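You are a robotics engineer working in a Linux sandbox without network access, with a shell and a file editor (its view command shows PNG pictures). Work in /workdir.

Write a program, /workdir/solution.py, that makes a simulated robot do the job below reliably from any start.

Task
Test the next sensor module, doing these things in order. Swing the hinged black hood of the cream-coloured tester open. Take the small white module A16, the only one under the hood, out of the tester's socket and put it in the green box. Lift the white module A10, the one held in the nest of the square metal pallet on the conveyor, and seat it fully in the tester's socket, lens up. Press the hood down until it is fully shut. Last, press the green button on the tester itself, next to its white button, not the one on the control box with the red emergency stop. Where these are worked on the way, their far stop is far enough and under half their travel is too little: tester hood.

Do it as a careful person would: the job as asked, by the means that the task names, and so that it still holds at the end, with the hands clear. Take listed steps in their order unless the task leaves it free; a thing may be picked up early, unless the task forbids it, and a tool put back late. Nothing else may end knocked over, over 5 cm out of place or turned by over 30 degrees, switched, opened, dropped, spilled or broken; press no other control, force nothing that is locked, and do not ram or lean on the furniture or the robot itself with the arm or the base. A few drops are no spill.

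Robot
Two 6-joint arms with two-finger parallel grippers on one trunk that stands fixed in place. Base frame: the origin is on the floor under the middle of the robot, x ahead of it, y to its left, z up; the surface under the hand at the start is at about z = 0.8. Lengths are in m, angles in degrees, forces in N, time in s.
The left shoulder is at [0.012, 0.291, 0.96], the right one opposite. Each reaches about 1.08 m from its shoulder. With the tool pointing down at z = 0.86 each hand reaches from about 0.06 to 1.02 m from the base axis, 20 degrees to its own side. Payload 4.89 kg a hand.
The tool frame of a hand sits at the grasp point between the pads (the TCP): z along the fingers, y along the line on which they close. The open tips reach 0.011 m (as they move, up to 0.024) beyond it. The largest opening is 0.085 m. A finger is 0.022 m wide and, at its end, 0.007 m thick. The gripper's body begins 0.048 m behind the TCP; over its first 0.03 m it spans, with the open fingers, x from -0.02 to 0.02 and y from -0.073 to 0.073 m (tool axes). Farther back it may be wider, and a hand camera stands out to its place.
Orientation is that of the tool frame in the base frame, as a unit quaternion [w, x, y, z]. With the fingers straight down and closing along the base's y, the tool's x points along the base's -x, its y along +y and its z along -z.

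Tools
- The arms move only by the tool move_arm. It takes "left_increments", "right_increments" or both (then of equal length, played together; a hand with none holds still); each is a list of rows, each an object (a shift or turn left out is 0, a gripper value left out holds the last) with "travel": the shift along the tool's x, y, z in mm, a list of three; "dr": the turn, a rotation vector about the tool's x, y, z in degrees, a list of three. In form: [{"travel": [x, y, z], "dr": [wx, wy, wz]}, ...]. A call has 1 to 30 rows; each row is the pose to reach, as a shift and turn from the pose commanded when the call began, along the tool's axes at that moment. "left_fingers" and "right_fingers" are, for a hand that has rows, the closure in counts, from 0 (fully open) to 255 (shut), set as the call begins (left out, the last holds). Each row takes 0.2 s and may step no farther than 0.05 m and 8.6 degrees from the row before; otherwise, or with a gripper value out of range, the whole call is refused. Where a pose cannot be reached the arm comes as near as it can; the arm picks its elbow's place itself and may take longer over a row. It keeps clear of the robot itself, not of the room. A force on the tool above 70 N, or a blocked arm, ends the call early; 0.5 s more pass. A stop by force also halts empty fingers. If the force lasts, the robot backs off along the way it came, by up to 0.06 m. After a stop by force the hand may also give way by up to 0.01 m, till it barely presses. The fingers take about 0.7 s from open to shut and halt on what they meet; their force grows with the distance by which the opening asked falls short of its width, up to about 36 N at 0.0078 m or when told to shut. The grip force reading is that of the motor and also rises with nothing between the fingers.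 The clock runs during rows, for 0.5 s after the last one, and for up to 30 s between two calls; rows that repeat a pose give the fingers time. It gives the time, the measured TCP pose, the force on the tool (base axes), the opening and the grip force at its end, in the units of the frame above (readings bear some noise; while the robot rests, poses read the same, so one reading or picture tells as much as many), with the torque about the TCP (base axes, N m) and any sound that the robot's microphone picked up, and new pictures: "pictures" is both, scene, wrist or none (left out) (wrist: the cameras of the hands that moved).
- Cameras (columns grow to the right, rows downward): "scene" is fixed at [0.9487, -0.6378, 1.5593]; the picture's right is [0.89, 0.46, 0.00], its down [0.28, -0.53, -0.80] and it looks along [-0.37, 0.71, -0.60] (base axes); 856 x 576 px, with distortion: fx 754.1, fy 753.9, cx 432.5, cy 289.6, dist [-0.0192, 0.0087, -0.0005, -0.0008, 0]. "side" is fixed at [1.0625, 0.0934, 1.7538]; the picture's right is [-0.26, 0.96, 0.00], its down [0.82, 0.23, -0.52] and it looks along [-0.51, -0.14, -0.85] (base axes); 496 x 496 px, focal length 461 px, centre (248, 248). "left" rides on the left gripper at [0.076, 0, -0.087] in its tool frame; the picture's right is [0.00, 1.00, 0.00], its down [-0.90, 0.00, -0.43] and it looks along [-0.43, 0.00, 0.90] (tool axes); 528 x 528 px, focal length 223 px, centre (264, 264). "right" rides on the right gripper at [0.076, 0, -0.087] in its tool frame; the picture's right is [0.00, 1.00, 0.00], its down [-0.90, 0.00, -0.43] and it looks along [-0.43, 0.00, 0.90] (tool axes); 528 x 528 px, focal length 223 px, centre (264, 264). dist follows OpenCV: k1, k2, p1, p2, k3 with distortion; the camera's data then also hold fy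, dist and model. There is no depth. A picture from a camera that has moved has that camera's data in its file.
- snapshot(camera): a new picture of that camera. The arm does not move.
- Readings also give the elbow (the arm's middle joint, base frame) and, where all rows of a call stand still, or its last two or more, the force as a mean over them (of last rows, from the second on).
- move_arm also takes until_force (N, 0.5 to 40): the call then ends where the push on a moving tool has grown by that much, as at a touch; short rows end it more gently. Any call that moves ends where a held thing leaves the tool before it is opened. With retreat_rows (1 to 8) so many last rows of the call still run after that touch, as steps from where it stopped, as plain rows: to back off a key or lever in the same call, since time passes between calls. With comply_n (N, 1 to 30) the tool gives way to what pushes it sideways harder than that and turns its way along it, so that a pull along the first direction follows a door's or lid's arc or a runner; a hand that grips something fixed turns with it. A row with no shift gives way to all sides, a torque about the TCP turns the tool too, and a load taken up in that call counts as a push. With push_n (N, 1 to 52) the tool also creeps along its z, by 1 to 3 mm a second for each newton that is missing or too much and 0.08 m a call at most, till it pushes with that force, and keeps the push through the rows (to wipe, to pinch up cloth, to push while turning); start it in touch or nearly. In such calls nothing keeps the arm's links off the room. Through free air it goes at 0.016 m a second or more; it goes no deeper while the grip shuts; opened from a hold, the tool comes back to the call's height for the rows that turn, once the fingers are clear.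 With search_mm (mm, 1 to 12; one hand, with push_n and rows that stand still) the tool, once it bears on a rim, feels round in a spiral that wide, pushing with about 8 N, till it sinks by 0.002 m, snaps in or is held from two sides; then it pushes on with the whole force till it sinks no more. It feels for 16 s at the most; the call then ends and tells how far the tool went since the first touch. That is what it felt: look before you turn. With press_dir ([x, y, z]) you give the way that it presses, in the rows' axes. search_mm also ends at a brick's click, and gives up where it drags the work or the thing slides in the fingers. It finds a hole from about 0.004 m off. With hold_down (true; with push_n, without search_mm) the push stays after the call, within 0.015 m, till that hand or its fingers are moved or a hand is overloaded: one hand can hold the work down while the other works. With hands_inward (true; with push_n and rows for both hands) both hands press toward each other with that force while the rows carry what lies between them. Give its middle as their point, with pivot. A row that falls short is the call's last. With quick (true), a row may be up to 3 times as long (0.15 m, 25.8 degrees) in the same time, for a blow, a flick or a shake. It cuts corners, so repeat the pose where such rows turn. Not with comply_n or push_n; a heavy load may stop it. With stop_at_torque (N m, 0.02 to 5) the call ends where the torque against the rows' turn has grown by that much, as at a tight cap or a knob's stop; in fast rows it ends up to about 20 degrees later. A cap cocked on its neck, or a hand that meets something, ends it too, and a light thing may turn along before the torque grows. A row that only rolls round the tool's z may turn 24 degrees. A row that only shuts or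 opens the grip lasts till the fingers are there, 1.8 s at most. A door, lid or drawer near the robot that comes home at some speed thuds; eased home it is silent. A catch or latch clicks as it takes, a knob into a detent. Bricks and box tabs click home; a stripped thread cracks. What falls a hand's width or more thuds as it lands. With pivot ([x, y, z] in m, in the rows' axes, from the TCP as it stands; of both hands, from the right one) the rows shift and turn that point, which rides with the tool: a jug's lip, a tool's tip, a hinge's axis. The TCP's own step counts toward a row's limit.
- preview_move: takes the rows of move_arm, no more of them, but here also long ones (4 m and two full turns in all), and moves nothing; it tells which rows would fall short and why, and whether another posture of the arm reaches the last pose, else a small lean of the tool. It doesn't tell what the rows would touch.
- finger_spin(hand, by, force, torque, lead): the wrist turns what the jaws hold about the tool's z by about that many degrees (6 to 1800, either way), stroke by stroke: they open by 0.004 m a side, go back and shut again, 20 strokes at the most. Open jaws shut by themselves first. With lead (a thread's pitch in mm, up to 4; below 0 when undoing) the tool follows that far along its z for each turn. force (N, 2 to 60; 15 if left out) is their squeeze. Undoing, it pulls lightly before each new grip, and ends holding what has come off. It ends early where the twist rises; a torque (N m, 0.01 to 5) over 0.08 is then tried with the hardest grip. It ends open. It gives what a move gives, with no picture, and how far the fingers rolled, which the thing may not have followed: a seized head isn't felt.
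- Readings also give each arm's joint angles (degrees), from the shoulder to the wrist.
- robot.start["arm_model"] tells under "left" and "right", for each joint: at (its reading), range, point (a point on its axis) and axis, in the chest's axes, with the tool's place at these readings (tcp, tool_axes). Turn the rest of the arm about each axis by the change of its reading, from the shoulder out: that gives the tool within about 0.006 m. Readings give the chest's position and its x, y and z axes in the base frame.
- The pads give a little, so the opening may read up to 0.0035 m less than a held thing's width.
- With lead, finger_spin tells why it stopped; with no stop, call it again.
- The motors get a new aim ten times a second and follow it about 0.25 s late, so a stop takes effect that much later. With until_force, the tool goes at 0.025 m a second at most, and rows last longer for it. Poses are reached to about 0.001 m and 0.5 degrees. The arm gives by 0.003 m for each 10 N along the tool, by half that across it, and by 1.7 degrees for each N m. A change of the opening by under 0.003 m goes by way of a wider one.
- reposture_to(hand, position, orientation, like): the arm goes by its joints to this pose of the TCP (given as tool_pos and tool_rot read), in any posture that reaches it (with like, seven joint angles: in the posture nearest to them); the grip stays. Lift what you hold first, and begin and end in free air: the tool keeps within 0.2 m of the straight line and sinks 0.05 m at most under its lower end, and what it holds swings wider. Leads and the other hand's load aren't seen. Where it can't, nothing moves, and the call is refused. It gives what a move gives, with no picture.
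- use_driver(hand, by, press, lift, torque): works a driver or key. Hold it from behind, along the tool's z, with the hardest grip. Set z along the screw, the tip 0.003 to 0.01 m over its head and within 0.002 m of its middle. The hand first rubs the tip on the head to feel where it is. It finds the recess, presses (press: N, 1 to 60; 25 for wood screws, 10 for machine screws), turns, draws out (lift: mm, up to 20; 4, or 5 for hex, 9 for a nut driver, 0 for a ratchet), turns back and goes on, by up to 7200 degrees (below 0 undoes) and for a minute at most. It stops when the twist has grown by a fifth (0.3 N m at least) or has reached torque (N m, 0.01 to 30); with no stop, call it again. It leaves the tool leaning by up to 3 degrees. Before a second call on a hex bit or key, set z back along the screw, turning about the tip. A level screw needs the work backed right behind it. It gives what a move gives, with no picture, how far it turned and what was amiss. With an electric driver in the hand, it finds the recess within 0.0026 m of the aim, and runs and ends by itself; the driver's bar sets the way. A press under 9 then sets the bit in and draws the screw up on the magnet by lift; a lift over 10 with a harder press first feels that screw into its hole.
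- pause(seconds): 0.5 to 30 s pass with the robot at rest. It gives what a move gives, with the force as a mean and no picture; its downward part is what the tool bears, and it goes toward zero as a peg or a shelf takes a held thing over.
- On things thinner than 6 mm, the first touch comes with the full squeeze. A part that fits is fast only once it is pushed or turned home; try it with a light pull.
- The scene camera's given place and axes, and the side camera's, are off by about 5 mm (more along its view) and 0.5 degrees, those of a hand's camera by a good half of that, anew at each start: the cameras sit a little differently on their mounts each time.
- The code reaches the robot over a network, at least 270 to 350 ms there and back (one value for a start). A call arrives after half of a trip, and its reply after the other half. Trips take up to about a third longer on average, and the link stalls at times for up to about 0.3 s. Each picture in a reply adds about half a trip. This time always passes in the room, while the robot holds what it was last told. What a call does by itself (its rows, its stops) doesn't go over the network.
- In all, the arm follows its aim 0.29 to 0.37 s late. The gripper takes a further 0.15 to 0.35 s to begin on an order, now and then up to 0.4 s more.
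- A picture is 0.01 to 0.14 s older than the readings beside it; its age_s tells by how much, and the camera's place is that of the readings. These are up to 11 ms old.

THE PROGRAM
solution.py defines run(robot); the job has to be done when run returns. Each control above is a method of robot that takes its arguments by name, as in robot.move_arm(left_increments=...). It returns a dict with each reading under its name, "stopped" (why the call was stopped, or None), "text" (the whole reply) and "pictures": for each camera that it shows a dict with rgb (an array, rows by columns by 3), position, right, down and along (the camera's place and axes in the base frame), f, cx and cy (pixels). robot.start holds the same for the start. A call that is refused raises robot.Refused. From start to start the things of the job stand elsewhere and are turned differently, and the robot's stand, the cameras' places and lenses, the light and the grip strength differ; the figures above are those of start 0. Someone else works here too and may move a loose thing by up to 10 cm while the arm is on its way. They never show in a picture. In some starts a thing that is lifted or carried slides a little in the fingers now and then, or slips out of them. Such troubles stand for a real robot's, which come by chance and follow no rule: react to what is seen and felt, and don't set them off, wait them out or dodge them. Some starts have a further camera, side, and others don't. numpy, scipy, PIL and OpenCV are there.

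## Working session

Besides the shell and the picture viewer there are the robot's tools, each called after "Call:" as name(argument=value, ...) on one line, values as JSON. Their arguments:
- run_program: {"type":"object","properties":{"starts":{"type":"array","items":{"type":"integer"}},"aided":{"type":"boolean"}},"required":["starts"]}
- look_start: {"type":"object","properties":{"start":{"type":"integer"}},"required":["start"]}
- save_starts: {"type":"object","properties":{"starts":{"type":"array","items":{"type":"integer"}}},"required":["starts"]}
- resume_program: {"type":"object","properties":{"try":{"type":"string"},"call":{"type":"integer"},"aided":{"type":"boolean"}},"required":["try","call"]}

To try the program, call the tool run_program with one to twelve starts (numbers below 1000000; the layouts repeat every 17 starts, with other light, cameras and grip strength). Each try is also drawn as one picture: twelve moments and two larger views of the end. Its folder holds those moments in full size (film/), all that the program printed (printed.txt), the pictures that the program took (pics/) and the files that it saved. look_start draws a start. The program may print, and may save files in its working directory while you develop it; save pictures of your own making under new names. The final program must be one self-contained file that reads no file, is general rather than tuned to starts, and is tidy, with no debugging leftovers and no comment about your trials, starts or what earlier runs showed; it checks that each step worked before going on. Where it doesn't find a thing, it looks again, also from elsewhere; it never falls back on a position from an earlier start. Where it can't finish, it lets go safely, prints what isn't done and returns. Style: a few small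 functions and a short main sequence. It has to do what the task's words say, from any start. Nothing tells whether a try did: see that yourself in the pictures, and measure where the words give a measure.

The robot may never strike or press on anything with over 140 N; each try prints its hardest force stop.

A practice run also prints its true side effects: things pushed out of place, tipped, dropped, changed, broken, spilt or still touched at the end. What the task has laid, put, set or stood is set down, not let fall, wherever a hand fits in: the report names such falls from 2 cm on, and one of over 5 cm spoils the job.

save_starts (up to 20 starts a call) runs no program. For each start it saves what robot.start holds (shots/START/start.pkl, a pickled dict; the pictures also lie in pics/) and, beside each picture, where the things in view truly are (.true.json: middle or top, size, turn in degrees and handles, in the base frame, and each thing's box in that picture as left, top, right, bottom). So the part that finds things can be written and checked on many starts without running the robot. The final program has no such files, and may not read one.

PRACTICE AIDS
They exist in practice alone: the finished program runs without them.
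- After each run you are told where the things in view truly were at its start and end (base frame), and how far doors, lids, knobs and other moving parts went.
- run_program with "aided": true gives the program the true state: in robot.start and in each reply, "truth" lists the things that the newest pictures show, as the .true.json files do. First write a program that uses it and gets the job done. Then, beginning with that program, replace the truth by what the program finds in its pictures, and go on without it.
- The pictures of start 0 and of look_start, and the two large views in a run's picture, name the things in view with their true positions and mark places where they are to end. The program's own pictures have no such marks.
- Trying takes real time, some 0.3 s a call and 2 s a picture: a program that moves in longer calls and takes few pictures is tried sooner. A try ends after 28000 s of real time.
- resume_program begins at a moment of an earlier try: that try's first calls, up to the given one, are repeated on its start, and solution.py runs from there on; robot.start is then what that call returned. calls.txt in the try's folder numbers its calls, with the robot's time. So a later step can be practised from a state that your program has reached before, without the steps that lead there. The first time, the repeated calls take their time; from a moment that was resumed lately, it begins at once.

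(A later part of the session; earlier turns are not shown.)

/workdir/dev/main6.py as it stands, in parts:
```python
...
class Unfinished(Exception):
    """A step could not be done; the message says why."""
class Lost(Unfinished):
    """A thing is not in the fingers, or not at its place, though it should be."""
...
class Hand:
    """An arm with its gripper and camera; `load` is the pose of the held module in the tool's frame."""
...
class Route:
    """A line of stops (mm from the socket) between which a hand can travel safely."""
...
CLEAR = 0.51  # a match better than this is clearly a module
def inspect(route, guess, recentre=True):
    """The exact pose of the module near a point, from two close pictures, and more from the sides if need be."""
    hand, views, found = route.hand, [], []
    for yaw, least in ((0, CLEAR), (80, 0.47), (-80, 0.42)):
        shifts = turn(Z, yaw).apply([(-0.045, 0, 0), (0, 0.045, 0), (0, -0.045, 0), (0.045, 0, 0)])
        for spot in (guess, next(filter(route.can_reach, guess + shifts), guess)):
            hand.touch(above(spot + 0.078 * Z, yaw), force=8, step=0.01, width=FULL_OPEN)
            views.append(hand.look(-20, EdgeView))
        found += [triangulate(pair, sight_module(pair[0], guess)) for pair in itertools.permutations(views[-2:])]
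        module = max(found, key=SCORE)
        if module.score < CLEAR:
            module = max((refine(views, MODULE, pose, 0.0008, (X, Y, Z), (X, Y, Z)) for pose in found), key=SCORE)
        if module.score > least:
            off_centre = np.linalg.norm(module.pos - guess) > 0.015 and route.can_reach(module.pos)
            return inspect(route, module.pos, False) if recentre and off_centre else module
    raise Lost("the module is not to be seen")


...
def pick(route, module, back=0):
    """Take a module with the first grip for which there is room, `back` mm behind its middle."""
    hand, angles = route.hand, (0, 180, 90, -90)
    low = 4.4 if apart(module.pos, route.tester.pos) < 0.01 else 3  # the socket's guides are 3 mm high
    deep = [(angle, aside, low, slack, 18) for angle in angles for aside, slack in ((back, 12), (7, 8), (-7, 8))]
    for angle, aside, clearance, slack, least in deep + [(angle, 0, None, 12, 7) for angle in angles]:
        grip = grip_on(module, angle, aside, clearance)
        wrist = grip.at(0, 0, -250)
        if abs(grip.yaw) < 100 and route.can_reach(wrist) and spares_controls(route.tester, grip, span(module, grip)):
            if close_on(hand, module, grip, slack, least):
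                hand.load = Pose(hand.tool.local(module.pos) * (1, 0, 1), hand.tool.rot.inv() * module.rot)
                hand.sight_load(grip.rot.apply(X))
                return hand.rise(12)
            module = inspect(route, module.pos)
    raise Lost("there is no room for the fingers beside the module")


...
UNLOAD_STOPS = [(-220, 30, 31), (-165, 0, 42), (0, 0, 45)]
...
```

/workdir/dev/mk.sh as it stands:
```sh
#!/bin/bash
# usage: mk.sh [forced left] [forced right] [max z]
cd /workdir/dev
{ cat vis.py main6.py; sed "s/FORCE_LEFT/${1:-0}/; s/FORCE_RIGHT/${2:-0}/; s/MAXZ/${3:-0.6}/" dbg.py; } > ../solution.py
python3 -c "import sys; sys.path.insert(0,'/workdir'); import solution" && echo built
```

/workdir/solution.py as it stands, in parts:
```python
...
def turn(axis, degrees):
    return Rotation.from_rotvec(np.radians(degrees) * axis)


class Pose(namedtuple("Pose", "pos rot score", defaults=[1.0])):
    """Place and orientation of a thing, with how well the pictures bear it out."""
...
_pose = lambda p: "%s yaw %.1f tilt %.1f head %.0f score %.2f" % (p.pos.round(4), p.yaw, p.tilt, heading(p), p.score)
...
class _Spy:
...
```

```bash
cd /workdir/dev; python3 - <<'EOF'
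s=open('main6.py').read()
def rep(a,b):
    global s
    assert s.count(a)==1,(s.count(a),a)
    s=s.replace(a,b)
rep('raise Lost("there is no room for the fingers beside the module")','raise Unfinished("there is no room for the fingers beside the module")')
rep('''    for yaw, least in ((0, CLEAR), (80, 0.47), (-80, 0.42)):
        shifts = turn(Z, yaw).apply([(-0.045, 0, 0), (0, 0.045, 0), (0, -0.045, 0), (0.045, 0, 0)])
''','''    for yaw, ahead, least in ((0, -0.045, CLEAR), (80, 0.045, 0.47), (-80, 0.045, 0.42)):
        shifts = ahead * turn(Z, yaw).apply([X, Y, -Y, -X])
''')
open('main6.py','w').write(s)
EOF
./mk.sh 0 0; cat >> ../solution.py <<'EOF'
def run(robot):
    robot = _Spy(robot)
    right = Hand(robot, "right")
    route = Route(right, Pose(np.array([0.622, -0.055, 0.844]), turn(Z, 0)), UNLOAD_STOPS)
    print(_pose(inspect(route, np.array([0.339, 0.096, 0.812]))))
EOF
grep -n snapshot /workdir/runs/021_start48/calls.txt | sed -n 14,17p
```

```text
built
52:52 126.1 s snapshot
59:59 141.5 s snapshot
61:61 151.2 s snapshot
63:63 165.6 s snapshot
```

```bash
cd /workdir/dev; wc -l vis.py main6.py; cat vis.py
```

```text
  302 vis.py
  641 main6.py
  943 total
"""Tests the next sensor module: opens the hood, swaps the modules, shuts the hood and starts the test.

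Things are found by matching simple shapes to the pictures. The right hand works the tester and
unloads it; the left hand fetches the next module from the conveyor.
"""
import contextlib
import itertools
import operator
from collections import namedtuple

import cv2
import numpy as np
from scipy.spatial.transform import Rotation, Slerp

MM = 0.001
X, Y, Z = np.eye(3)
SCORE = operator.attrgetter("score")


def turn(axis, degrees):
    return Rotation.from_rotvec(np.radians(degrees) * axis)


class Pose(namedtuple("Pose", "pos rot score", defaults=[1.0])):
    """Place and orientation of a thing, with how well the pictures bear it out."""

    def at(self, *mm):
        return self.pos + self.rot.apply(np.array(mm, float) * MM)

    def local(self, points):
        return self.rot.inv().apply(points - self.pos)

    def raised(self, mm):
        return Pose(self.pos + mm * MM * Z, self.rot)

    @property
    def tilt(self):
        return np.degrees(np.arccos(np.clip(self.rot.apply(Z)[2], -1, 1)))

    @property
    def yaw(self):
        x, y, _ = self.rot.apply(Y)
        return np.degrees(np.arctan2(-x, y))


# ---------------------------------------------------------------- what the things look like
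# Shapes are lists of blocks and studs, in mm. The tester's origin is the middle of its socket's top,
# the box's is on the bench, and the others have theirs in the middle of the module that they hold.
Solid = namedtuple("Solid", "low high top side round")


def block(x0, x1, y0, y1, z0, z1, top, side=None):
    return Solid(np.array([x0, y0, z0]) * MM, np.array([x1, y1, z1]) * MM, top, side or top, False)


def stud(x, y, radius, z0, z1, top, side=None):
    return block(x - radius, x + radius, y - radius, y + radius, z0, z1, top, side)._replace(round=True)


BENCH, CREAM, BLACK, STEEL = (130, 130, 112), (190, 186, 178), (36, 38, 38), (125, 122, 110)
BRASS, GREEN, WHITE, OLIVE = (165, 145, 75), (35, 110, 55), (165, 160, 160), (120, 116, 90)
RIM, SHADE = (160, 156, 125), (70, 68, 50)
MODULE = [
    block(-11, 11, -17, 17, -13, -11.4, (35, 90, 48)),
    *[block(-11.2, -8.8, y - 1.2, y + 1.2, -13.2, -11.2, (130, 105, 45)) for y in np.linspace(-11.5, 11.5, 6)],
    block(-9.6, 10.2, -16.5, 16.5, -11.4, -2.2, WHITE, (120, 116, 112)),
    block(-8, -0.2, 6, 15.5, -3, -2.1, (35, 75, 45)),
    block(-7.5, -0.7, 6.3, 8.3, -3, -2, (120, 115, 55)),
    block(-6, -1.6, 9.8, 14.3, -3, -1.7, BLACK),
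    block(3.7, 6.5, 6.5, 14.5, -3, -2.1, (110, 108, 108)),
    block(-0.5, 7, -16, -12.7, -3, -0.5, (40, 70, 130), (30, 40, 70)),
    stud(0, -3.7, 7, -3, 0.5, (55, 52, 46)),
    stud(0, -3.7, 8, 0.5, 2.5, (110, 106, 100), WHITE),
    stud(0, -3.7, 7, 2.5, 3.2, (55, 52, 46)),
    stud(0, -3.7, 4.8, 3, 13.5, (45, 45, 48), (55, 52, 46)),
]
SHUT_TESTER = [
    block(-176, 52, -80, 80, -45, -44, BENCH),
    block(-156, 52, -68.5, 68.5, -44, -4, CREAM, (150, 146, 138)),
    block(-107, -80, -62, 5.5, -4, -2, (32, 26, 22)),
    block(-99, -87.5, -55, -2, -3, -1.9, (130, 105, 60)),
    stud(-130, -50, 11, -4, 0, STEEL),
    stud(-130, -50, 8, 0, 3, (40, 135, 70)),
    stud(-130, -17, 11, -4, 0, STEEL),
    stud(-130, -17, 8, 0, 3, CREAM),
    stud(-122, 37, 11, -4, 4, BLACK),
    block(-134, -110, 34, 40, 4, 14, BLACK),
    block(-33, 33, -43, 43, -4, 39, (48, 50, 52), BLACK),
    block(-62.5, -55.5, -28, 28, 24.5, 31.5, STEEL),
    block(-59, -33, -29.5, -22.5, 24.5, 31.5, STEEL),
    block(-59, -33, 22.5, 29.5, 24.5, 31.5, STEEL),
]
SOCKET = [
    block(-30, 28, -38, 38, -18, -17, CREAM),
    block(-21.3, 21.3, -29.3, 29.3, -17, -13, BLACK),
    block(-16, -12.3, -12.5, 12.5, -13, -10, BRASS),
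    block(12.3, 16, -12.5, 12.5, -13, -10, BRASS),
    block(-9.5, 9.5, -22, -18.5, -13, -10, BRASS),
    block(-9.5, 9.5, 18.5, 22, -13, -10, BRASS),
]
NEST = MODULE + [
    block(-24, -20, -30, 30, -13, -4, RIM),
    block(-20, -8.5, -30, 30, -14, -13, (62, 60, 45)),
    block(-8.5, 13, -30, 30, -14, -13, (105, 105, 78)),
    block(12.5, 20, -30, 30, -13, -4, (125, 125, 95), (80, 78, 58)),
]
PALLET = MODULE + [
    block(-40, 75, -90, 100, -73, -72, BLACK),
    block(-45, 75, -65, 75, -43, -29, OLIVE),
    block(-24, 20, -60, 77, -29, -13, (100, 96, 72)),
    block(-24, -19, -60, 77, -13, -4, RIM, SHADE),
    block(12, 20, -39, 42, -13, -4, RIM, SHADE),
    block(-24, 12, -60, -39, -13, -4, RIM, SHADE),
    block(-24, 12, 42, 77, -13, -4, RIM, SHADE),
    block(-95, -46, -68, 100, -8, 7, (215, 208, 200), OLIVE),
    block(-90, -55, -110, -76, -38, -13, BLACK),
    stud(52, 16, 8, -29, 1, (55, 52, 45)),
]
BOX = [
    block(-62, 62, -78, 78, -1, 0, BENCH),
    block(-42, 42, -57.5, 57.5, 0, 2, GREEN),
    block(-42, -40, -57.5, 57.5, 0, 34, GREEN),
    block(40, 42, -57.5, 57.5, 0, 34, GREEN),
    block(-42, 42, -57.5, -55.5, 0, 34, GREEN),
    block(-42, 42, 55.5, 57.5, 0, 34, GREEN),
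]


# ---------------------------------------------------------------- seeing
def tones(rgb):
    """Lightness and two hues; exposure and colour cast only add a constant to them."""
    mix = np.array([[1 / 3, 1.3, 0.5], [1 / 3, -1.3, 0.5], [1 / 3, 0, -1]], np.float32)
    return np.log(np.asarray(rgb, np.float32) + 25) @ mix


def render(shape, pose, eye, across, spacing):
    """What an eye sees of a shape, on a square raster along `across`: points, colours and coverage."""
    eye, across, upward = pose.local(eye), pose.rot.inv().apply(across), np.abs(pose.rot.inv().apply(Z)).argmax()
    low, high = np.min([s.low for s in shape], 0), np.max([s.high for s in shape], 0)
    ticks = np.arange(-1, 1, spacing / (0.6 * np.linalg.norm(high - low))) * 0.6 * np.linalg.norm(high - low)
    rays = (low + high) / 2 - eye + np.stack(np.meshgrid(ticks, ticks), -1) @ across + 1e-9
    depth, colour = np.full(rays.shape[:2], np.inf), np.zeros_like(rays)
    for solid in shape:
        ends = (np.array([solid.low, solid.high]) - eye)[:, None, None] / rays
        near, far = ends.min(0), ends.max(0)
        if solid.round:
            off, a = (eye - (solid.low + solid.high) / 2)[:2], (rays[..., :2] ** 2).sum(2)
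            b = rays[..., :2] @ off / a
            half = np.sqrt(np.maximum(b * b - (off @ off - ((solid.high - solid.low)[0] / 2) ** 2) / a, 0))
            near[..., :2], far[..., :2] = (-b - half)[..., None], (-b + half)[..., None]
        meet = near.max(2)
        hit = (meet < far.min(2)) & (meet < depth)
        depth[hit] = meet[hit]
        colour[hit] = np.where((near[hit].argmax(1) == upward)[:, None], solid.top, solid.side)
    covered = np.isfinite(depth)
    points = (eye + rays * np.where(covered, depth, 1)[..., None]) @ pose.rot.as_matrix().T + pose.pos
    return points, colour, covered


def edges(image, blur):
    """How the tones change across each pixel, and the direction of that change whatever its sign."""
    smooth = cv2.GaussianBlur(image, (0, 0), blur)
    u, v = (blur * np.gradient(smooth, axis=axis) for axis in (1, 0))
    power = (u * u + v * v).sum(2, keepdims=True) + 0.07 ** 2
    u, v = u / np.sqrt(power), v / np.sqrt(power)
    return np.dstack([u, v, (u * u - v * v).sum(2), (2 * u * v).sum(2)])


class View:
    """A picture with its camera's geometry, in which shapes are matched by their tones."""

    def __init__(self, picture, shift=0.0):
        self.tones = tones(picture["rgb"])
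        self.eye = np.array(picture["position"], float) + shift
        self.axes = np.array([picture[k] for k in ("right", "down", "along")], float)
        self.focal = np.array([picture["f"], picture.get("fy", picture["f"])], np.float32)
        self.centre = np.array([picture["cx"], picture["cy"]], np.float32) - 0.5
        self.dist = np.array(picture.get("dist", np.zeros(5)), np.float32)
        self.last_row = len(self.tones) - 1

    def pixels(self, points, shifts=np.zeros((1, 3))):
        """Columns and rows of the points, one line for each shift of them all."""
        base, moved = ((points - self.eye) @ self.axes.T).astype(np.float32), (shifts @ self.axes.T).astype(np.float32)
        depth = np.maximum(base[:, 2] + moved[:, 2:], 0.01)
        x, y = (base[:, 0] + moved[:, :1]) / depth, (base[:, 1] + moved[:, 1:2]) / depth
        if self.dist.any():
            k1, k2, p1, p2, k3 = self.dist
            r = np.minimum(x * x + y * y, 2)
            gain = 1 + r * (k1 + r * (k2 + r * k3)) + 2 * p1 * y + 2 * p2 * x
            x, y = x * gain + p2 * r, y * gain + p1 * r
        return x * self.focal[0] + self.centre[0], y * self.focal[1] + self.centre[1]

    def image(self, point, detail):
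        """The tones, with anything finer than `detail` at that point smoothed away."""
        pixels = detail * self.focal[0] / np.linalg.norm(point - self.eye)
        return cv2.GaussianBlur(self.tones, (0, 0), max(0.6, 0.5 * float(pixels)))

    def template(self, shape, pose, detail):
        """Points on a shape, about `detail` apart, and what the image should hold at each."""
        sight = pose.pos - self.eye
        across = turn(sight / np.linalg.norm(sight), 20).apply(np.linalg.svd(sight[None])[2][1:])
        points, colour, covered = render(shape, pose, self.eye, across, detail)
        return points[covered], tones(colour[covered])


class EdgeView(View):
    """A picture in which shapes are matched by their edges, whatever lies behind them."""

    def image(self, point, detail):
        return edges(self.tones, float(0.7 * detail * self.focal[0] / max((point - self.eye) @ self.axes[2], 0.05)))

    def template(self, shape, pose, detail):
        points, colour, covered = render(shape, pose, self.eye, self.axes[:2], detail / 2)
        expected = np.mean([edges(tones(np.where(covered[..., None], colour, behind)), 1.4)
                            for behind in (BLACK, BENCH, CREAM, GREEN)], axis=0)
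        near = cv2.dilate(covered.astype(np.uint8), np.ones((5, 5)))[::2, ::2] > 0
        return points[::2, ::2][near], expected[::2, ::2][near]


def likeness(view, image, points, expected, shifts):
    """Correlation of the picture with the expected tones, for each shift of the points."""
    scores = []
    for some in np.array_split(shifts, 1 + len(shifts) * len(points) // 200000):
        u, v = view.pixels(points, some)
        inside = ((u > 0) & (u < image.shape[1] - 1) & (v > 0) & (v < view.last_row)).astype(np.float32)
        found = cv2.remap(image, u, v, cv2.INTER_LINEAR) * inside[..., None]
        count = inside.sum(1) + 1e-3
        sum_f, sum_e = (inside[:, None] @ found)[:, 0], inside @ expected
        flat = found.reshape(len(some), -1)
        both = flat @ expected.ravel() - (sum_f * sum_e).sum(1) / count
        var_f = np.einsum("ij,ij->i", flat, flat) - (sum_f ** 2).sum(1) / count
        var_e = inside @ (expected ** 2).sum(1) - (sum_e ** 2).sum(1) / count
        spread = np.sqrt((np.abs(var_f) + 0.004 * count) * (np.abs(var_e) + 1e-3))
        scores.append(both / spread * np.minimum(1, count / (0.75 * len(points))))
    return np.concatenate(scores)


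def grid(reach, step):
    return np.array(list(itertools.product(*[np.arange(-(r // step), r // step + 1) * step for r in reach])))


def refine(views, shape, pose, detail, free=(X, Y), axes=(Z,)):
    """Climb to the nearest best match in the views, shifting along `free` and turning about `axes`."""
    images = [view.image(pose.pos, detail) for view in views]
    moves = np.array(list(itertools.product((0, -1, 1), repeat=len(free)))) @ np.array(free)
    for step in detail * np.array([2, 1, 1, 0.5, 0.25, 0.1]):
        seen = [view.template(shape, pose, detail) for view in views]
        seen = [(pose.local(points), expected) for points, expected in seen]
        angle = np.degrees(step / np.sqrt((seen[0][0] ** 2).sum(1).mean()))
        turns = [turn(Z, 0)] + [turn(axis, a) for axis in axes for a in (-angle, angle)]
        for _ in range(6):
            scores = np.mean([[likeness(view, image, pose.pos + (t * pose.rot).apply(arms), expected, moves * step)
                               for t in turns] for view, image, (arms, expected) in zip(views, images, seen)], axis=0)
            i, j = np.unravel_index(scores.argmax(), scores.shape)
            pose = Pose(pose.pos + moves[j] * step, turns[i] * pose.rot, scores[i, j])
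            if i == j == 0:
                break
    return pose


def search(view, shape, centre, reach, rotations, step, detail, axes=(Z,)):
    """Best match of a shape that rests within `reach` (x, y) of a point."""
    image, shifts, found = view.image(centre, 1.4 * step), grid((*reach, 0), step), []
    for rot in rotations:
        points, expected = view.template(shape, Pose(centre, rot), 1.4 * step)
        scores = likeness(view, image, points, expected, shifts)
        for _ in range(3):
            best = scores.argmax()
            found.append(Pose(centre + shifts[best], rot, scores[best]))
            scores[np.linalg.norm(shifts - shifts[best], axis=1) < 4 * step] = -1
    found.sort(key=SCORE, reverse=True)
    return max((refine([view], shape, pose, detail, axes=axes) for pose in found[:4]), key=SCORE)


def yaws(first, last, step):
    return [turn(Z, a) for a in np.arange(first, last + 1, step)]


def camera_offset(picture, tool, opening):
    """Where a hand's camera really sits (tool axes), from the grey edges of the open pads."""
    view, half = View(picture), opening / MM / 2
    bright, dark = [], []
    for side in (-1, 1):
        for z in np.linspace(-24, 4, 12):
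            bright.append((11, side * (half + 1.9), z))
            dark.append((11, side * (half + 0.5), z))
        for z in np.linspace(-24, -5, 12):
            bright.append((11, side * (half + 5.7), z))
            dark.append((11, side * (half + 7.1), z))
        for y in side * np.linspace(half + 2.4, half + 5.2, 6):
            bright += [(11, y, -25.7), (11, y, 5.8)]
            dark += [(11, y, -27.3), (11, y, 8.2)]
    sides = [np.array([tool.at(*point) for point in edge]) for edge in (bright, dark)]
    at_tip = np.array(bright)[:, 2] > 5
    light = cv2.GaussianBlur(view.tones[..., 0], (0, 0), 0.7)
    offset = np.zeros(3)
    for reach, step in (((9, 9, 14), 1), ((1, 1, 1.5), 0.125)):
        offsets = offset + grid(reach, step) * MM
        a, b = (cv2.remap(light, *view.pixels(edge, -tool.rot.apply(offsets)), cv2.INTER_LINEAR) for edge in sides)
        scores = np.tanh(np.where(at_tip, np.abs(a - b), a - b) / 0.4).mean(1)
        offset = offsets[scores.argmax()]
    return offset
```

```bash
cd /workdir/dev; cat main6.py | head -330
```

```text
def find(name, least, views, shape, *where):
    """Search one view after another until the shape matches at least that well."""
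    for view in views:
        pose = search(view, shape, *where)
        if pose.score >= least:
            return pose
    raise Unfinished(f"{name} is not to be seen")


def wording(view, tester):
    """The tester's display as it reads now."""
    points = tester.at(-93.5, -28, -2) + tester.rot.apply(grid((7, 28, 0), 0.5) * MM)
    return points, cv2.remap(view.image(points[0], 0.0015), *view.pixels(points), cv2.INTER_LINEAR)[0]


def shows(view, word):
    points, expected = word
    return likeness(view, view.image(points[0], 0.0015), points, expected, grid((3, 3, 0), 0.5) * MM).max() > 0.8


# Where a module lies higher than on the bench (mm from the socket): tester, sensor, conveyor, pallet's cover.
RAISED = [(-156, 52, -69, 69, 9), (55, 108, 480, 530, 18), (108, 999, -999, 999, 112), (115, 185, 305, 475, 138)]


def changes(before, after, tester):
    """Where on the bench, tester or conveyor two pictures from one spot differ, the strongest changes first."""
    x, y, _ = (grid((370, 450, 0), 5) + (-70, 250, 0)).T
    z = np.full(len(x), -32)
    for x0, x1, y0, y1, level in RAISED:
        z[(x0 < x) & (x < x1) & (y0 < y) & (y < y1)] = level
    places = tester.pos + tester.rot.apply(np.stack([x, y, z], 1) * MM)
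    corners = after.eye + np.array(list(itertools.product((0.05, 0.25), (-0.15, 0.15), (-0.28,))))
    warp = cv2.getPerspectiveTransform(*(np.vstack(view.pixels(corners)).T.copy() for view in (before, after)))
    old = cv2.warpPerspective(before.tones, warp, after.tones.shape[1::-1], borderMode=cv2.BORDER_REPLICATE)
    old, new = (cv2.GaussianBlur(image, (0, 0), 1) for image in (old, after.tones))
    new -= np.median(new - old, axis=(0, 1))
    slack = np.ones((5, 5), np.uint8)
    change = np.maximum(np.maximum(new - cv2.dilate(old, slack), cv2.erode(old, slack) - new), 0).sum(2)
    change[int(after.last_row):] = 0
    strength = cv2.remap(cv2.GaussianBlur(change, (0, 0), 6), *after.pixels(places), cv2.INTER_LINEAR)[0]
    for _ in range(8):
        if strength.max() > 0.05:
            place = places[strength.argmax()]
            strength[np.linalg.norm(places - place, axis=1) < 0.035] = 0
            yield place


def outline(module):
    """Points all over a module's body and its tapering lens."""
    body = grid((5, 5, 5), 1) / 5 * (11, 17, 5.5) - 7.5 * Z
    lens = [(r * np.cos(a), r * np.sin(a) - 3.7, z) for a in np.radians(range(0, 360, 30))
            for r, z in np.linspace((8, 2.5), (4.8, 13.5), 8)]
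    return module.pos + module.rot.apply(np.vstack([body, lens]) * MM)


def sight_module(view, guess):
    """Best match of a module that lies near a point, whichever way up."""
    tilts = [turn(Y, a) for a in (0, 25, -25, 55, -55, 100, -100)] + [turn(X, a) for a in (90, -90, 136, -136)]
    rotations = [yaw * tilt for tilt in tilts for yaw in yaws(0, 340, 20)]
    return search(view, MODULE, guess, (0.018, 0.018), rotations, 0.0018, 0.001, (X, Y, Z))


def triangulate(views, module):
    """Correct a module seen in the first view, along the line of sight above all, by the other views."""
    shifts = np.linspace(-0.2, 0.2, 61)[:, None] * (module.pos - views[0].eye)
    scores = sum(likeness(view, view.image(module.pos, 0.002), *view.template(MODULE, module, 0.002), shifts)
                 for view in views)
    return refine(views, MODULE, Pose(module.pos + shifts[scores.argmax()], module.rot), 0.0008, (X, Y, Z), (X, Y, Z))


# ---------------------------------------------------------------- moving
FULL_OPEN = 0.0852
LEFT_SHOULDER = np.array([0.012, 0.291, 0.96])


class Unfinished(Exception):
    """A step could not be done; the message says why."""


class Lost(Unfinished):
    """A thing is not in the fingers, or not at its place, though it should be."""


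def above(point, yaw=0.0, lean=0.0, spin=0.0):
    """Tool pose at a point, fingers down, its body leaning by `lean` towards the heading `yaw`."""
    return Pose(np.array(point, float), turn(Z, yaw) * turn(Y, lean) * turn(Z, spin) * turn(Y, 180))


def over(thing, x, y, z):
    return above(thing.at(x, y, z), thing.yaw)


def apart(a, b):
    """Distance between two points as seen from above."""
    return np.linalg.norm((a - b)[:2])


def wrap(degrees):
    return (degrees + 180) % 360 - 180


class Hand:
    """An arm with its gripper and camera; `load` is the pose of the held module in the tool's frame."""

    def __init__(self, robot, side):
        self.robot, self.side, self.reply, self.load = robot, side, robot.start, None
        self.offset = camera_offset(robot.start["pictures"][side], self.tool, self.opening)
        self.aim = self.tool

    @property
    def tool(self):
        w, x, y, z = self.reply[f"{self.side}_tool_rot"]
        return Pose(np.array(self.reply[f"{self.side}_tool_pos"], float), Rotation.from_quat([x, y, z, w]))

    @property
    def opening(self):
        return self.reply[f"{self.side}_opening"]

    @property
    def module(self):
        return Pose(self.tool.at(*self.load.pos / MM), self.tool.rot * self.load.rot)

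    @property
    def sag(self):
        """By how much (mm) the load hangs lower than in the usual grip."""
        return max(0, (self.tool.pos[2] - outline(self.module)[:, 2].min()) / MM - 28) if self.load else 0

    def play(self, poses, width=None, **options):
        """One call of the arm, a row for each pose; True if it was stopped or fell short."""
        options[f"{self.side}_increments"] = [
            {"travel": (self.aim.local(p.pos) / MM).tolist(),
             "dr": np.degrees((self.aim.rot.inv() * p.rot).as_rotvec()).tolist()} for p in poses]
        if width is not None:
            options[f"{self.side}_fingers"] = int(round(255 * (1 - width / FULL_OPEN)))
        self.reply = self.robot.move_arm(**options)
        stopped = self.reply["stopped"] or ""
        early = bool(stopped) or "out of reach" in self.reply["text"]
        self.aim = self.tool if early else poses[-1]
        if "left the tool" in stopped or self.load and self.opening < 0.005:
            raise Lost("the fingers have lost their hold")
        return early

    def follow(self, way, step, **options):
        """Go through the poses on straight lines; True if the arm was stopped on the way."""
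        poses, last = [], self.aim
        for pose in way:
            swing = np.degrees((last.rot.inv() * pose.rot).magnitude())
            count = int(max(1, np.ceil(np.linalg.norm(pose.pos - last.pos) / step), np.ceil(swing / 7)))
            blend = Slerp([0, 1], Rotation.concatenate([last.rot, pose.rot]))
            poses += [Pose(last.pos + (pose.pos - last.pos) * t, blend(t)) for t in np.arange(1, count + 1) / count]
            last = pose
        poses += [last] * 2
        return any(self.play(poses[i:i + 30], **options) for i in range(0, len(poses), 30))

    def move(self, *way, step=0.03, **options):
        self.follow(way, step, **options)
        if self.reply["stopped"] or np.linalg.norm(self.tool.pos - way[-1].pos) > 0.02:
            raise Unfinished("the arm does not get to its goal")

    def touch(self, *way, force=5, step=0.005, **options):
        """Go slowly through the poses; True if the hand met something on the way and stopped there."""
        return self.follow(way, step, until_force=force, **options)

    def settle(self, pose, **options):
        """Like touch, and take out what the arm misses the pose by."""
        for _ in range(3):
            if self.touch(pose, **options):
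                return True
            self.aim = Pose(self.tool.pos, self.aim.rot)
            if np.linalg.norm(self.tool.pos - pose.pos) < 0.8 * MM:
                break
        return False

    def rise(self, mm):
        self.move(self.aim.raised(mm), step=0.012)

    def fingers(self, width):
        self.play([self.aim] * 4, width)

    def release(self):
        self.load = None
        self.fingers(min(FULL_OPEN, self.opening + 0.01))
        self.rise(45)

    def look(self, clear_from=22, kind=View):
        """A picture of the hand's camera, without the rows from `clear_from` mm along the fingers back."""
        reply = self.robot.snapshot(camera=self.side)
        view = kind(reply["pictures"][self.side], self.tool.rot.apply(self.offset))
        view.last_row = view.pixels(self.tool.at(11, 0, clear_from)[None])[1].item()
        return view

    def views(self, *poses, clear_from=22):
        for pose in poses:
            self.move(pose)
            yield self.look(clear_from)

    def sight_load(self, direction):
        """Measure the held module's place along one direction."""
        seen = refine([self.look(-20)], MODULE, self.module, 0.0007, (direction,), ())
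        self.load = Pose(self.tool.local(seen.pos), self.load.rot)


class Route:
    """A line of stops (mm from the socket) between which a hand can travel safely."""

    def __init__(self, hand, tester, stops):
        self.hand, self.tester, self.before = hand, tester, {}
        self.low = [over(tester, *stop) for stop in stops]
        self.high = [over(tester, x, y, max(z + 40, 155)) for x, y, z in stops]

    def nearest(self, point):
        return int(np.argmin([apart(stop.pos, point) for stop in self.low]))

    def go(self, goal):
        """Go to a stop: low if the hand is loaded, else high and with open fingers."""
        here = self.hand.aim
        stops = [stop.raised(self.hand.sag) for stop in self.low] if self.hand.load else self.high
        start = self.nearest(here.pos)
        way = stops[start:goal + 1] or stops[goal:start + 1][::-1]
        lift = max(0, way[0].pos[2] - here.pos[2]) / MM
        self.hand.move(here.raised(lift), *way, width=None if self.hand.load else FULL_OPEN)

    def can_reach(self, point):
        """The forearms have to stay off the post beside the conveyor, and the left hand off its own shoulder."""
        x, y, _ = self.tester.local(point) / MM
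        if self.hand.side == "right":
            return x < -160 or y < 170
        return not (-210 < x < 132 and 75 < y < 472) and apart(point, LEFT_SHOULDER) > 0.28

    def survey(self, *stops):
        """Keep a picture from these stops, against which a dropped module will stand out."""
        for stop in stops:
            self.go(stop)
            self.before[stop] = self.hand.look(-20, EdgeView)


# ---------------------------------------------------------------- finding a loose module
CLEAR = 0.51  # a match better than this is clearly a module


def inspect(route, guess, recentre=True):
    """The exact pose of the module near a point, from two close pictures, and more from the sides if need be."""
    hand, views, found = route.hand, [], []
    for yaw, ahead, least in ((0, -0.045, CLEAR), (80, 0.045, 0.47), (-80, 0.045, 0.42)):
        shifts = ahead * turn(Z, yaw).apply([X, Y, -Y, -X])
        for spot in (guess, next(filter(route.can_reach, guess + shifts), guess)):
            hand.touch(above(spot + 0.078 * Z, yaw), force=8, step=0.01, width=FULL_OPEN)
            views.append(hand.look(-20, EdgeView))
        found += [triangulate(pair, sight_module(pair[0], guess)) for pair in itertools.permutations(views[-2:])]
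        module = max(found, key=SCORE)
        if module.score < CLEAR:
            module = max((refine(views, MODULE, pose, 0.0008, (X, Y, Z), (X, Y, Z)) for pose in found), key=SCORE)
        if module.score > least:
            off_centre = np.linalg.norm(module.pos - guess) > 0.015 and route.can_reach(module.pos)
            return inspect(route, module.pos, False) if recentre and off_centre else module
    raise Lost("the module is not to be seen")


def is_missed(route, module, last_place):
    """Whether a module can be the lost one; the spare ones lie where the survey showed them."""
    return apart(module.pos, last_place) < 0.02 or all(
        refine([view], MODULE, module, 0.001).score < module.score - 0.12 for view in route.before.values())


def candidates(route, stop, last_place):
    """What may be the lost module, as seen from a stop: where things differ from the survey, or at its last place."""
    route.go(stop)
    view = route.hand.look(-20, EdgeView)
    places = list(changes(route.before[stop], view, route.tester))
    if apart(route.low[stop].pos, last_place) < 0.15:
        places.append(last_place)
    modules = [sight_module(view, place) for place in places]
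    modules = [module for module in modules if module.score > 0.3 and is_missed(route, module, last_place)]
    strongest_change = [Pose(place, None, 0.4) for place in places[:1]]
    return sorted(modules + strongest_change, key=SCORE, reverse=True)


def sightings(route, last_place):
    """Where a lost module may be: the clear matches of two rounds of the stops, then the doubtful ones."""
    here, doubtful = route.hand.aim.pos, {}
    for stop in 2 * sorted(route.before, key=lambda stop: apart(route.low[stop].pos, here)):
        modules = candidates(route, stop, last_place)
        doubtful[stop] = [module for module in modules if module.score <= CLEAR]
        yield from (module.pos for module in modules if module.score > CLEAR)
    yield from (module.pos for module in sorted(sum(doubtful.values(), []), key=SCORE, reverse=True)[:10])
    yield last_place


def recover(route, last_place):
    """Find the module that the hand has lost."""
    hand, tried = route.hand, []
    if hand.load and hand.opening > 0.005:
        with contextlib.suppress(Lost):
            last_place = put_down(hand)
    hand.load = None
    for place in sightings(route, last_place):
        if route.can_reach(place) and all(apart(place, other) > 0.01 for other in tried):
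            tried.append(place)
            route.go(route.nearest(place))
            with contextlib.suppress(Lost):
                module = inspect(route, place)
                if is_missed(route, module, last_place):
                    return module
    raise Unfinished("the module is lost, or lies where the arm cannot get at it")


# ---------------------------------------------------------------- handling a module
GREEN_BUTTON, WHITE_BUTTON, TRIM_DIAL, HOOD_FRONT = (-130, -50, 3), (-130, -17, 3), (-122, 37, 14), (-22, 0, 39)
TIPS = 24  # mm from the grasp point to the ends of the shut fingers
LEVEL = 7  # degrees of tilt up to which a module counts as level


def heading(module):
    """Yaw of the hand that takes a module squarely; a fallen one then has its lens towards the camera."""
    x, y, _ = module.rot.apply(Z)
    return module.yaw if module.tilt < 45 else np.degrees(np.arctan2(-y, -x))


def grip_on(module, angle, aside, clearance):
    """Tool pose to take a module: `aside` mm off its middle and `clearance` mm above its foot, or else by its top."""
    lean = 20 if module.tilt > 100 and angle == 0 else 0
    tool, points = above(module.pos, wrap(heading(module) + angle), -lean), outline(module)
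    x, y, z = tool.local(points).T / MM
    if clearance is None:
        depth = z.min() + 9
        x, y = x[z < depth], y[z < depth]
    else:
        foot = (module.pos[2] - points[:, 2].min()) / MM
```

```bash
cd /workdir/dev; cat main6.py | tail -n +331
```

```text
        x, depth = np.array([aside]), (foot - clearance - 11 * np.sin(np.radians(lean))) / np.cos(np.radians(lean))
    return Pose(tool.at((x.min() + x.max()) / 2, (y.min() + y.max()) / 2, depth - TIPS), tool.rot)


def span(module, tool, overlap=0):
    """Width (mm) of what lies between the fingers of a module, `overlap` mm or more from their tips."""
    x, y, z = tool.local(outline(module)).T / MM
    between = y[(np.abs(x) < 12) & (z < TIPS - overlap)]
    return np.ptp(between) if len(between) else 0


def spares_controls(tester, grip, width):
    """Whether the open fingers, and their way to shut, stay off the tester's buttons and dial."""
    for control, radius in ((GREEN_BUTTON, 9), (WHITE_BUTTON, 9), (TRIM_DIAL, 13)):
        x, y, z = grip.local(tester.at(*control)) / MM
        if z < TIPS + 2 and np.hypot(max(abs(x) - 11, 0), max(abs(abs(y) - width / 2 - 6) - 6, 0)) < radius:
            return False
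    return True


def close_on(hand, module, grip, slack, least):
    """Straddle a module and close on it, higher if the fingers meet something; True if they hold `least` mm or more."""
    width = span(module, grip)
    hand.touch(above(grip.raised(60).pos), grip.raised(60), force=8, step=0.01)
    if hand.settle(grip.raised(30), width=(width + slack) * MM) or hand.settle(grip):
        hand.rise(1.5)
    while span(module, hand.tool, 4) > least:
        hand.fingers(0)
        opening = hand.opening / MM
        if least < opening < width + 1.3:
            return True
        hand.fingers((width + slack) * MM)
        if opening < width:
            break
        hand.rise(1.5)
    hand.rise(45)
    return False


def pick(route, module, back=0):
    """Take a module with the first grip for which there is room, `back` mm behind its middle."""
    hand, angles = route.hand, (0, 180, 90, -90)
    low = 4.4 if apart(module.pos, route.tester.pos) < 0.01 else 3  # the socket's guides are 3 mm high
    deep = [(angle, aside, low, slack, 18) for angle in angles for aside, slack in ((back, 12), (7, 8), (-7, 8))]
    for angle, aside, clearance, slack, least in deep + [(angle, 0, None, 12, 7) for angle in angles]:
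        grip = grip_on(module, angle, aside, clearance)
        wrist = grip.at(0, 0, -250)
        if abs(grip.yaw) < 100 and route.can_reach(wrist) and spares_controls(route.tester, grip, span(module, grip)):
            if close_on(hand, module, grip, slack, least):
                hand.load = Pose(hand.tool.local(module.pos) * (1, 0, 1), hand.tool.rot.inv() * module.rot)
                hand.sight_load(grip.rot.apply(X))
                return hand.rise(12)
            module = inspect(route, module.pos)
    raise Unfinished("there is no room for the fingers beside the module")


def put_down(hand):
    """Lower the load until it rests, and let go; gives where it lies."""
    hand.touch(Pose(np.array([*hand.aim.pos[:2], BENCH_HEIGHT + 0.01]), hand.aim.rot), force=4, step=0.004)
    place = hand.module.pos
    hand.release()
    return place


def is_askew(hand):
    return abs(wrap(heading(hand.module) - hand.tool.yaw)) > 45


def needs_new_grip(hand):
    """Whether the load has slid in the fingers, or is not held squarely."""
    hand.sight_load(Z)
    return hand.load.pos[2] > 16.5 * MM or abs(hand.opening - 0.034) > 2 * MM or hand.module.tilt > LEVEL


def set_straight(route):
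    """Lay a module that is held the wrong way on the open bench, nearer to lens up and the right way round."""
    hand, spot = route.hand, route.low[BENCH_STOP].pos
    route.go(BENCH_STOP)
    if is_askew(hand):
        hand.move(above(spot, -wrap(heading(hand.module) - hand.tool.yaw) / 2))
    else:
        x, _, z = hand.load.rot.apply(Z)
        hand.move(above(spot, 0, np.clip(np.degrees(np.arctan2(x, -z)), -30, 60)))
    place = put_down(hand)
    hand.move(above(spot + 0.03 * Z))
    return place


def carry_to_tester(route, box):
    """Bring the load in front of the socket; False if it needs a new grip and is over a clear spot on the way."""
    for stop in REST_STOPS:
        if stop >= route.nearest(route.hand.aim.pos) and apart(route.low[stop].pos, box.pos) > 0.11:
            route.go(stop)
            if needs_new_grip(route.hand):
                return False
    return True


def seat(hand, socket, loaded):
    """Lower the load into the socket, a little aside where it lands on a guide, and let go; True if it went in."""
    heights = []
    for x, y in ((0, 0), (2, 0), (-2, 0), (0, 2), (0, -2), (0, 0)):
        square = over(socket, x, y, 0)
        goal = Pose(square.pos - square.rot.apply(hand.load.pos), square.rot)
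        hand.move(goal.raised(12), step=0.015)
        hand.settle(goal.raised(10))
        hand.touch(goal.raised(-6), force=6, step=0.002)
        hand.sight_load(Z)
        heights.append(socket.local(hand.module.pos)[2] / MM)
        went_in = heights[-1] < max(1.8, max(heights) - 2.5) and shows(hand.look(), loaded)
        if went_in:
            break
    hand.release()
    return went_in


def is_seated(module, socket):
    return np.all(np.abs(socket.local(module.pos)) < (0.0025, 0.0025, 0.003)) and module.tilt < LEVEL


def is_inside(module, box):
    return np.all(np.abs(box.local(module.pos)) < (0.035, 0.05, 0.03))


# ---------------------------------------------------------------- working the tester
def handle(tester, angle, back=17):
    """Tool pose that holds the hood's handle with the hood open by that angle."""
    bar = tester.at(*(np.array([39, 0, 0]) + turn(Y, angle).apply([-98, 0, 28])))
    tool = above(bar, tester.yaw, -15, 90)
    return Pose(tool.at(0, 0, -back), tool.rot)


def swing_hood(hand, tester, first, last):
    """Lead the hood by its handle from one angle to another; True if the handle was held all the way."""
    hand.move(over(tester, -20, 0, 150), handle(tester, first, 55), width=0.019)
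    hand.settle(handle(tester, first, 45))
    hand.touch(handle(tester, first), force=8)
    hand.fingers(0)
    with contextlib.suppress(Lost):
        if 0.005 < hand.opening < 0.011:
            hand.move(*[handle(tester, a) for a in first + (last - first) * np.sin(np.linspace(0, np.pi / 2, 26)[1:])])
    held = 0.005 < hand.opening < 0.011
    hand.fingers(0.018)
    hand.move(Pose(hand.aim.at(0, 0, -43), hand.aim.rot), over(tester, -20, 0, 150))
    return held


def press(hand, tester, spot, force):
    """Press on a spot of the tester with a corner of the shut fingers; gives a picture from above."""
    tool = above(tester.at(*spot), tester.yaw, -10, 45)
    contact = Pose(tool.at(-11, -7, -TIPS), tool.rot)
    hand.move(contact.raised(70), contact.raised(21), width=0)
    hand.settle(contact.raised(11))
    hand.touch(contact.raised(-16), force=force, step=0.002)
    hand.move(contact.raised(70), over(tester, -60, 0, 120))
    return hand.look()


# ---------------------------------------------------------------- the job
BENCH_HEIGHT = 0.8
UNLOAD_STOPS = [(-220, 30, 31), (-165, 0, 42), (0, 0, 45)]
LOAD_STOPS = [(160, 400, 170), (145, 460, 170), (50, 520, 170), (0, 520, 70), (-150, 520, 45), (-280, 520, 35),
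              (-280, 300, 35), (-245, 130, 35), (-220, 15, 50), (-52, 0, 50)]
BENCH_STOP, REST_STOPS = 5, (5, 6, 9)
ASIDE = (-120, -280, 200)
ROUNDS = 15


def fixed_views(robot):
    pictures = robot.start["pictures"]
    return (View(pictures[name]) for name in ("scene", "side") if name in pictures)


def find_tester(robot, left, right):
    """The tester's pose, roughly from afar and then closely; the left hand makes room for that."""
    ahead = np.array([0.62, -0.05, BENCH_HEIGHT + 0.044])
    views = itertools.chain(fixed_views(robot), right.views(*(above((0.6, y, 1.15)) for y in (-0.3, -0.15))))
    rough = find("the tester", 0.5, views, SHUT_TESTER, ahead, (0.24, 0.4), yaws(-24, 24, 12), 0.008, 0.003)
    _, y, z = rough.local(left.tool.pos) / MM
    left.move(over(rough, -310, y, z), over(rough, -310, 520, 240))
    views = right.views(over(rough, -50, 0, 140), over(rough, 0, -40, 170), over(rough, -30, -80, 200))
    return find("the tester", 0.65, views, SHUT_TESTER, rough.pos, (0.04, 0.04), [rough.rot], 0.004, 0.0015)


def find_socket(hand, tester, shape):
    views = hand.views(over(tester, 0, 0, 70), over(tester, -10, 0, 100), over(tester, 0, -15, 80), clear_from=0)
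    socket = find("the socket", 0.65, views, shape, tester.at(0, 0, 13), (0.012, 0.012), [tester.rot], 0.002, 0.0007)
    return Pose(socket.pos, tester.rot)


def find_box(hand, spot, reach):
    spots = [spot + offset for offset in ((0, 0, 0), (0.05, 0, 0.07), (0.05, -0.08, 0.1), (-0.02, 0.05, 0.12))]
    return find("the green box", 0.55, hand.views(*map(above, spots)), BOX, np.array([*spot[:2], BENCH_HEIGHT]),
                (reach, reach), yaws(-90, 60, 30), 0.008, 0.002)


def find_next_module(robot, hand, tester):
    """The pose of the module in the pallet's nest."""
    views = itertools.chain(fixed_views(robot), hand.views(over(tester, 220, 440, 215)))
    rough = find("the pallet", 0.5, views, PALLET, tester.at(260, 420, 118), (0.13, 0.2), [tester.rot], 0.005, 0.002)
    views = hand.views(over(rough, 0, 0, 72), over(rough, 10, 15, 80), over(rough, -10, -15, 62), clear_from=0)
    module = find("the module in the nest", 0.45, views, NEST, rough.pos, (0.03, 0.03), [tester.rot], 0.002, 0.0006)
    return Pose(module.pos, tester.rot)


def open_hood(hand, tester):
    """Open the hood; gives the module under it."""
    if not any(swing_hood(hand, tester, 0, 103) for _ in range(3)):
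        raise Unfinished("the fingers do not keep hold of the hood's handle")
    return find_socket(hand, tester, SOCKET + MODULE)


def lower_into_box(hand, box):
    """Set the load down in the box, wherever that is by now; gives the box and the module's place."""
    height = (75 + hand.sag) * MM * Z
    for _ in range(4):
        box = find_box(hand, box.pos + height, 0.14)
        if apart(hand.aim.pos, box.pos) < 0.008:
            break
    hand.move(above(box.pos + height))
    return box, put_down(hand)


def unload(hand, tester, module):
    """Move the module from the socket to the green box; gives the box."""
    route = Route(hand, tester, UNLOAD_STOPS)
    route.survey(2, 0)
    box = find_box(hand, hand.aim.pos, 0.3)
    for _ in range(ROUNDS):
        try:
            hand.move(above(module.pos + 0.12 * Z))
            pick(route, module)
            route.go(0)
            box, place = lower_into_box(hand, box)
            module = inspect(route, place)
        except Lost:
            module = recover(route, module.pos)
        hand.rise(40)
        box = find_box(hand, box.pos + (0.03, 0, 0.13), 0.14)
        if is_inside(module, box):
            hand.move(over(tester, -200, 0, 155), over(tester, *ASIDE))
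            return box
    raise Unfinished("the module does not stay in the fingers")


def load(robot, hand, tester, box, loaded):
    """Move the module from the pallet's nest into the socket."""
    route = Route(hand, tester, LOAD_STOPS)
    route.survey(9)
    socket = find_socket(hand, tester, SOCKET)
    route.survey(7, 6, 5, 3, 0)
    nest = module = find_next_module(robot, hand, tester)
    for _ in range(ROUNDS):
        try:
            pick(route, module, 3 if apart(module.pos, nest.pos) < 0.005 else 0)
            if hand.module.tilt > 2 * LEVEL or is_askew(hand):
                module = inspect(route, set_straight(route))
            elif not carry_to_tester(route, box):
                module = inspect(route, put_down(hand))
            else:
                went_in = seat(hand, socket, loaded)
                module = inspect(route, socket.pos)
                if went_in and is_seated(module, socket):
                    return route.go(6)
        except Lost:
            module = recover(route, module.pos)
    raise Unfinished("the module does not come to sit in the socket")


def shut_hood(hand, tester, ready):
    if not any(swing_hood(hand, tester, 104, -1) or shows(hand.look(), ready) for _ in range(3)):
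        raise Unfinished("the fingers do not keep hold of the hood's handle")
    if not any(shows(press(hand, tester, HOOD_FRONT, force), ready) for force in (15, 25)):
        raise Unfinished("the tester does not report the hood shut")


def start_test(hand, tester, ready):
    if all(shows(press(hand, tester, GREEN_BUTTON, force), ready) for force in (16, 24, 30)):
        raise Unfinished("the tester does not react to its green button")


def let_go(hand):
    with contextlib.suppress(Unfinished, hand.robot.Refused):
        if hand.load:
            put_down(hand)
        else:
            hand.release()


def run(robot):
    left, right = Hand(robot, "left"), Hand(robot, "right")
    to_do = ["open the hood", "put A16 in the green box", "seat A10", "shut the hood", "press the green button"]
    try:
        tester = find_tester(robot, left, right)
        ready = wording(right.look(), tester)
        tested = open_hood(right, tester)
        loaded = wording(right.look(), tester)
        to_do.pop(0)
        box = unload(right, tester, tested)
        to_do.pop(0)
        load(robot, left, tester, box, loaded)
        to_do.pop(0)
        shut_hood(right, tester, ready)
        to_do.pop(0)
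        start_test(right, tester, ready)
        to_do.pop(0)
        right.move(over(tester, -60, 0, 200), over(tester, *ASIDE))
        print("The job is done.")
    except (Unfinished, robot.Refused) as reason:
        let_go(max(left, right, key=lambda hand: hand.reply["clock"]))
        print(f"Stopped: {reason}. Not done: {', '.join(to_do)}.")
```

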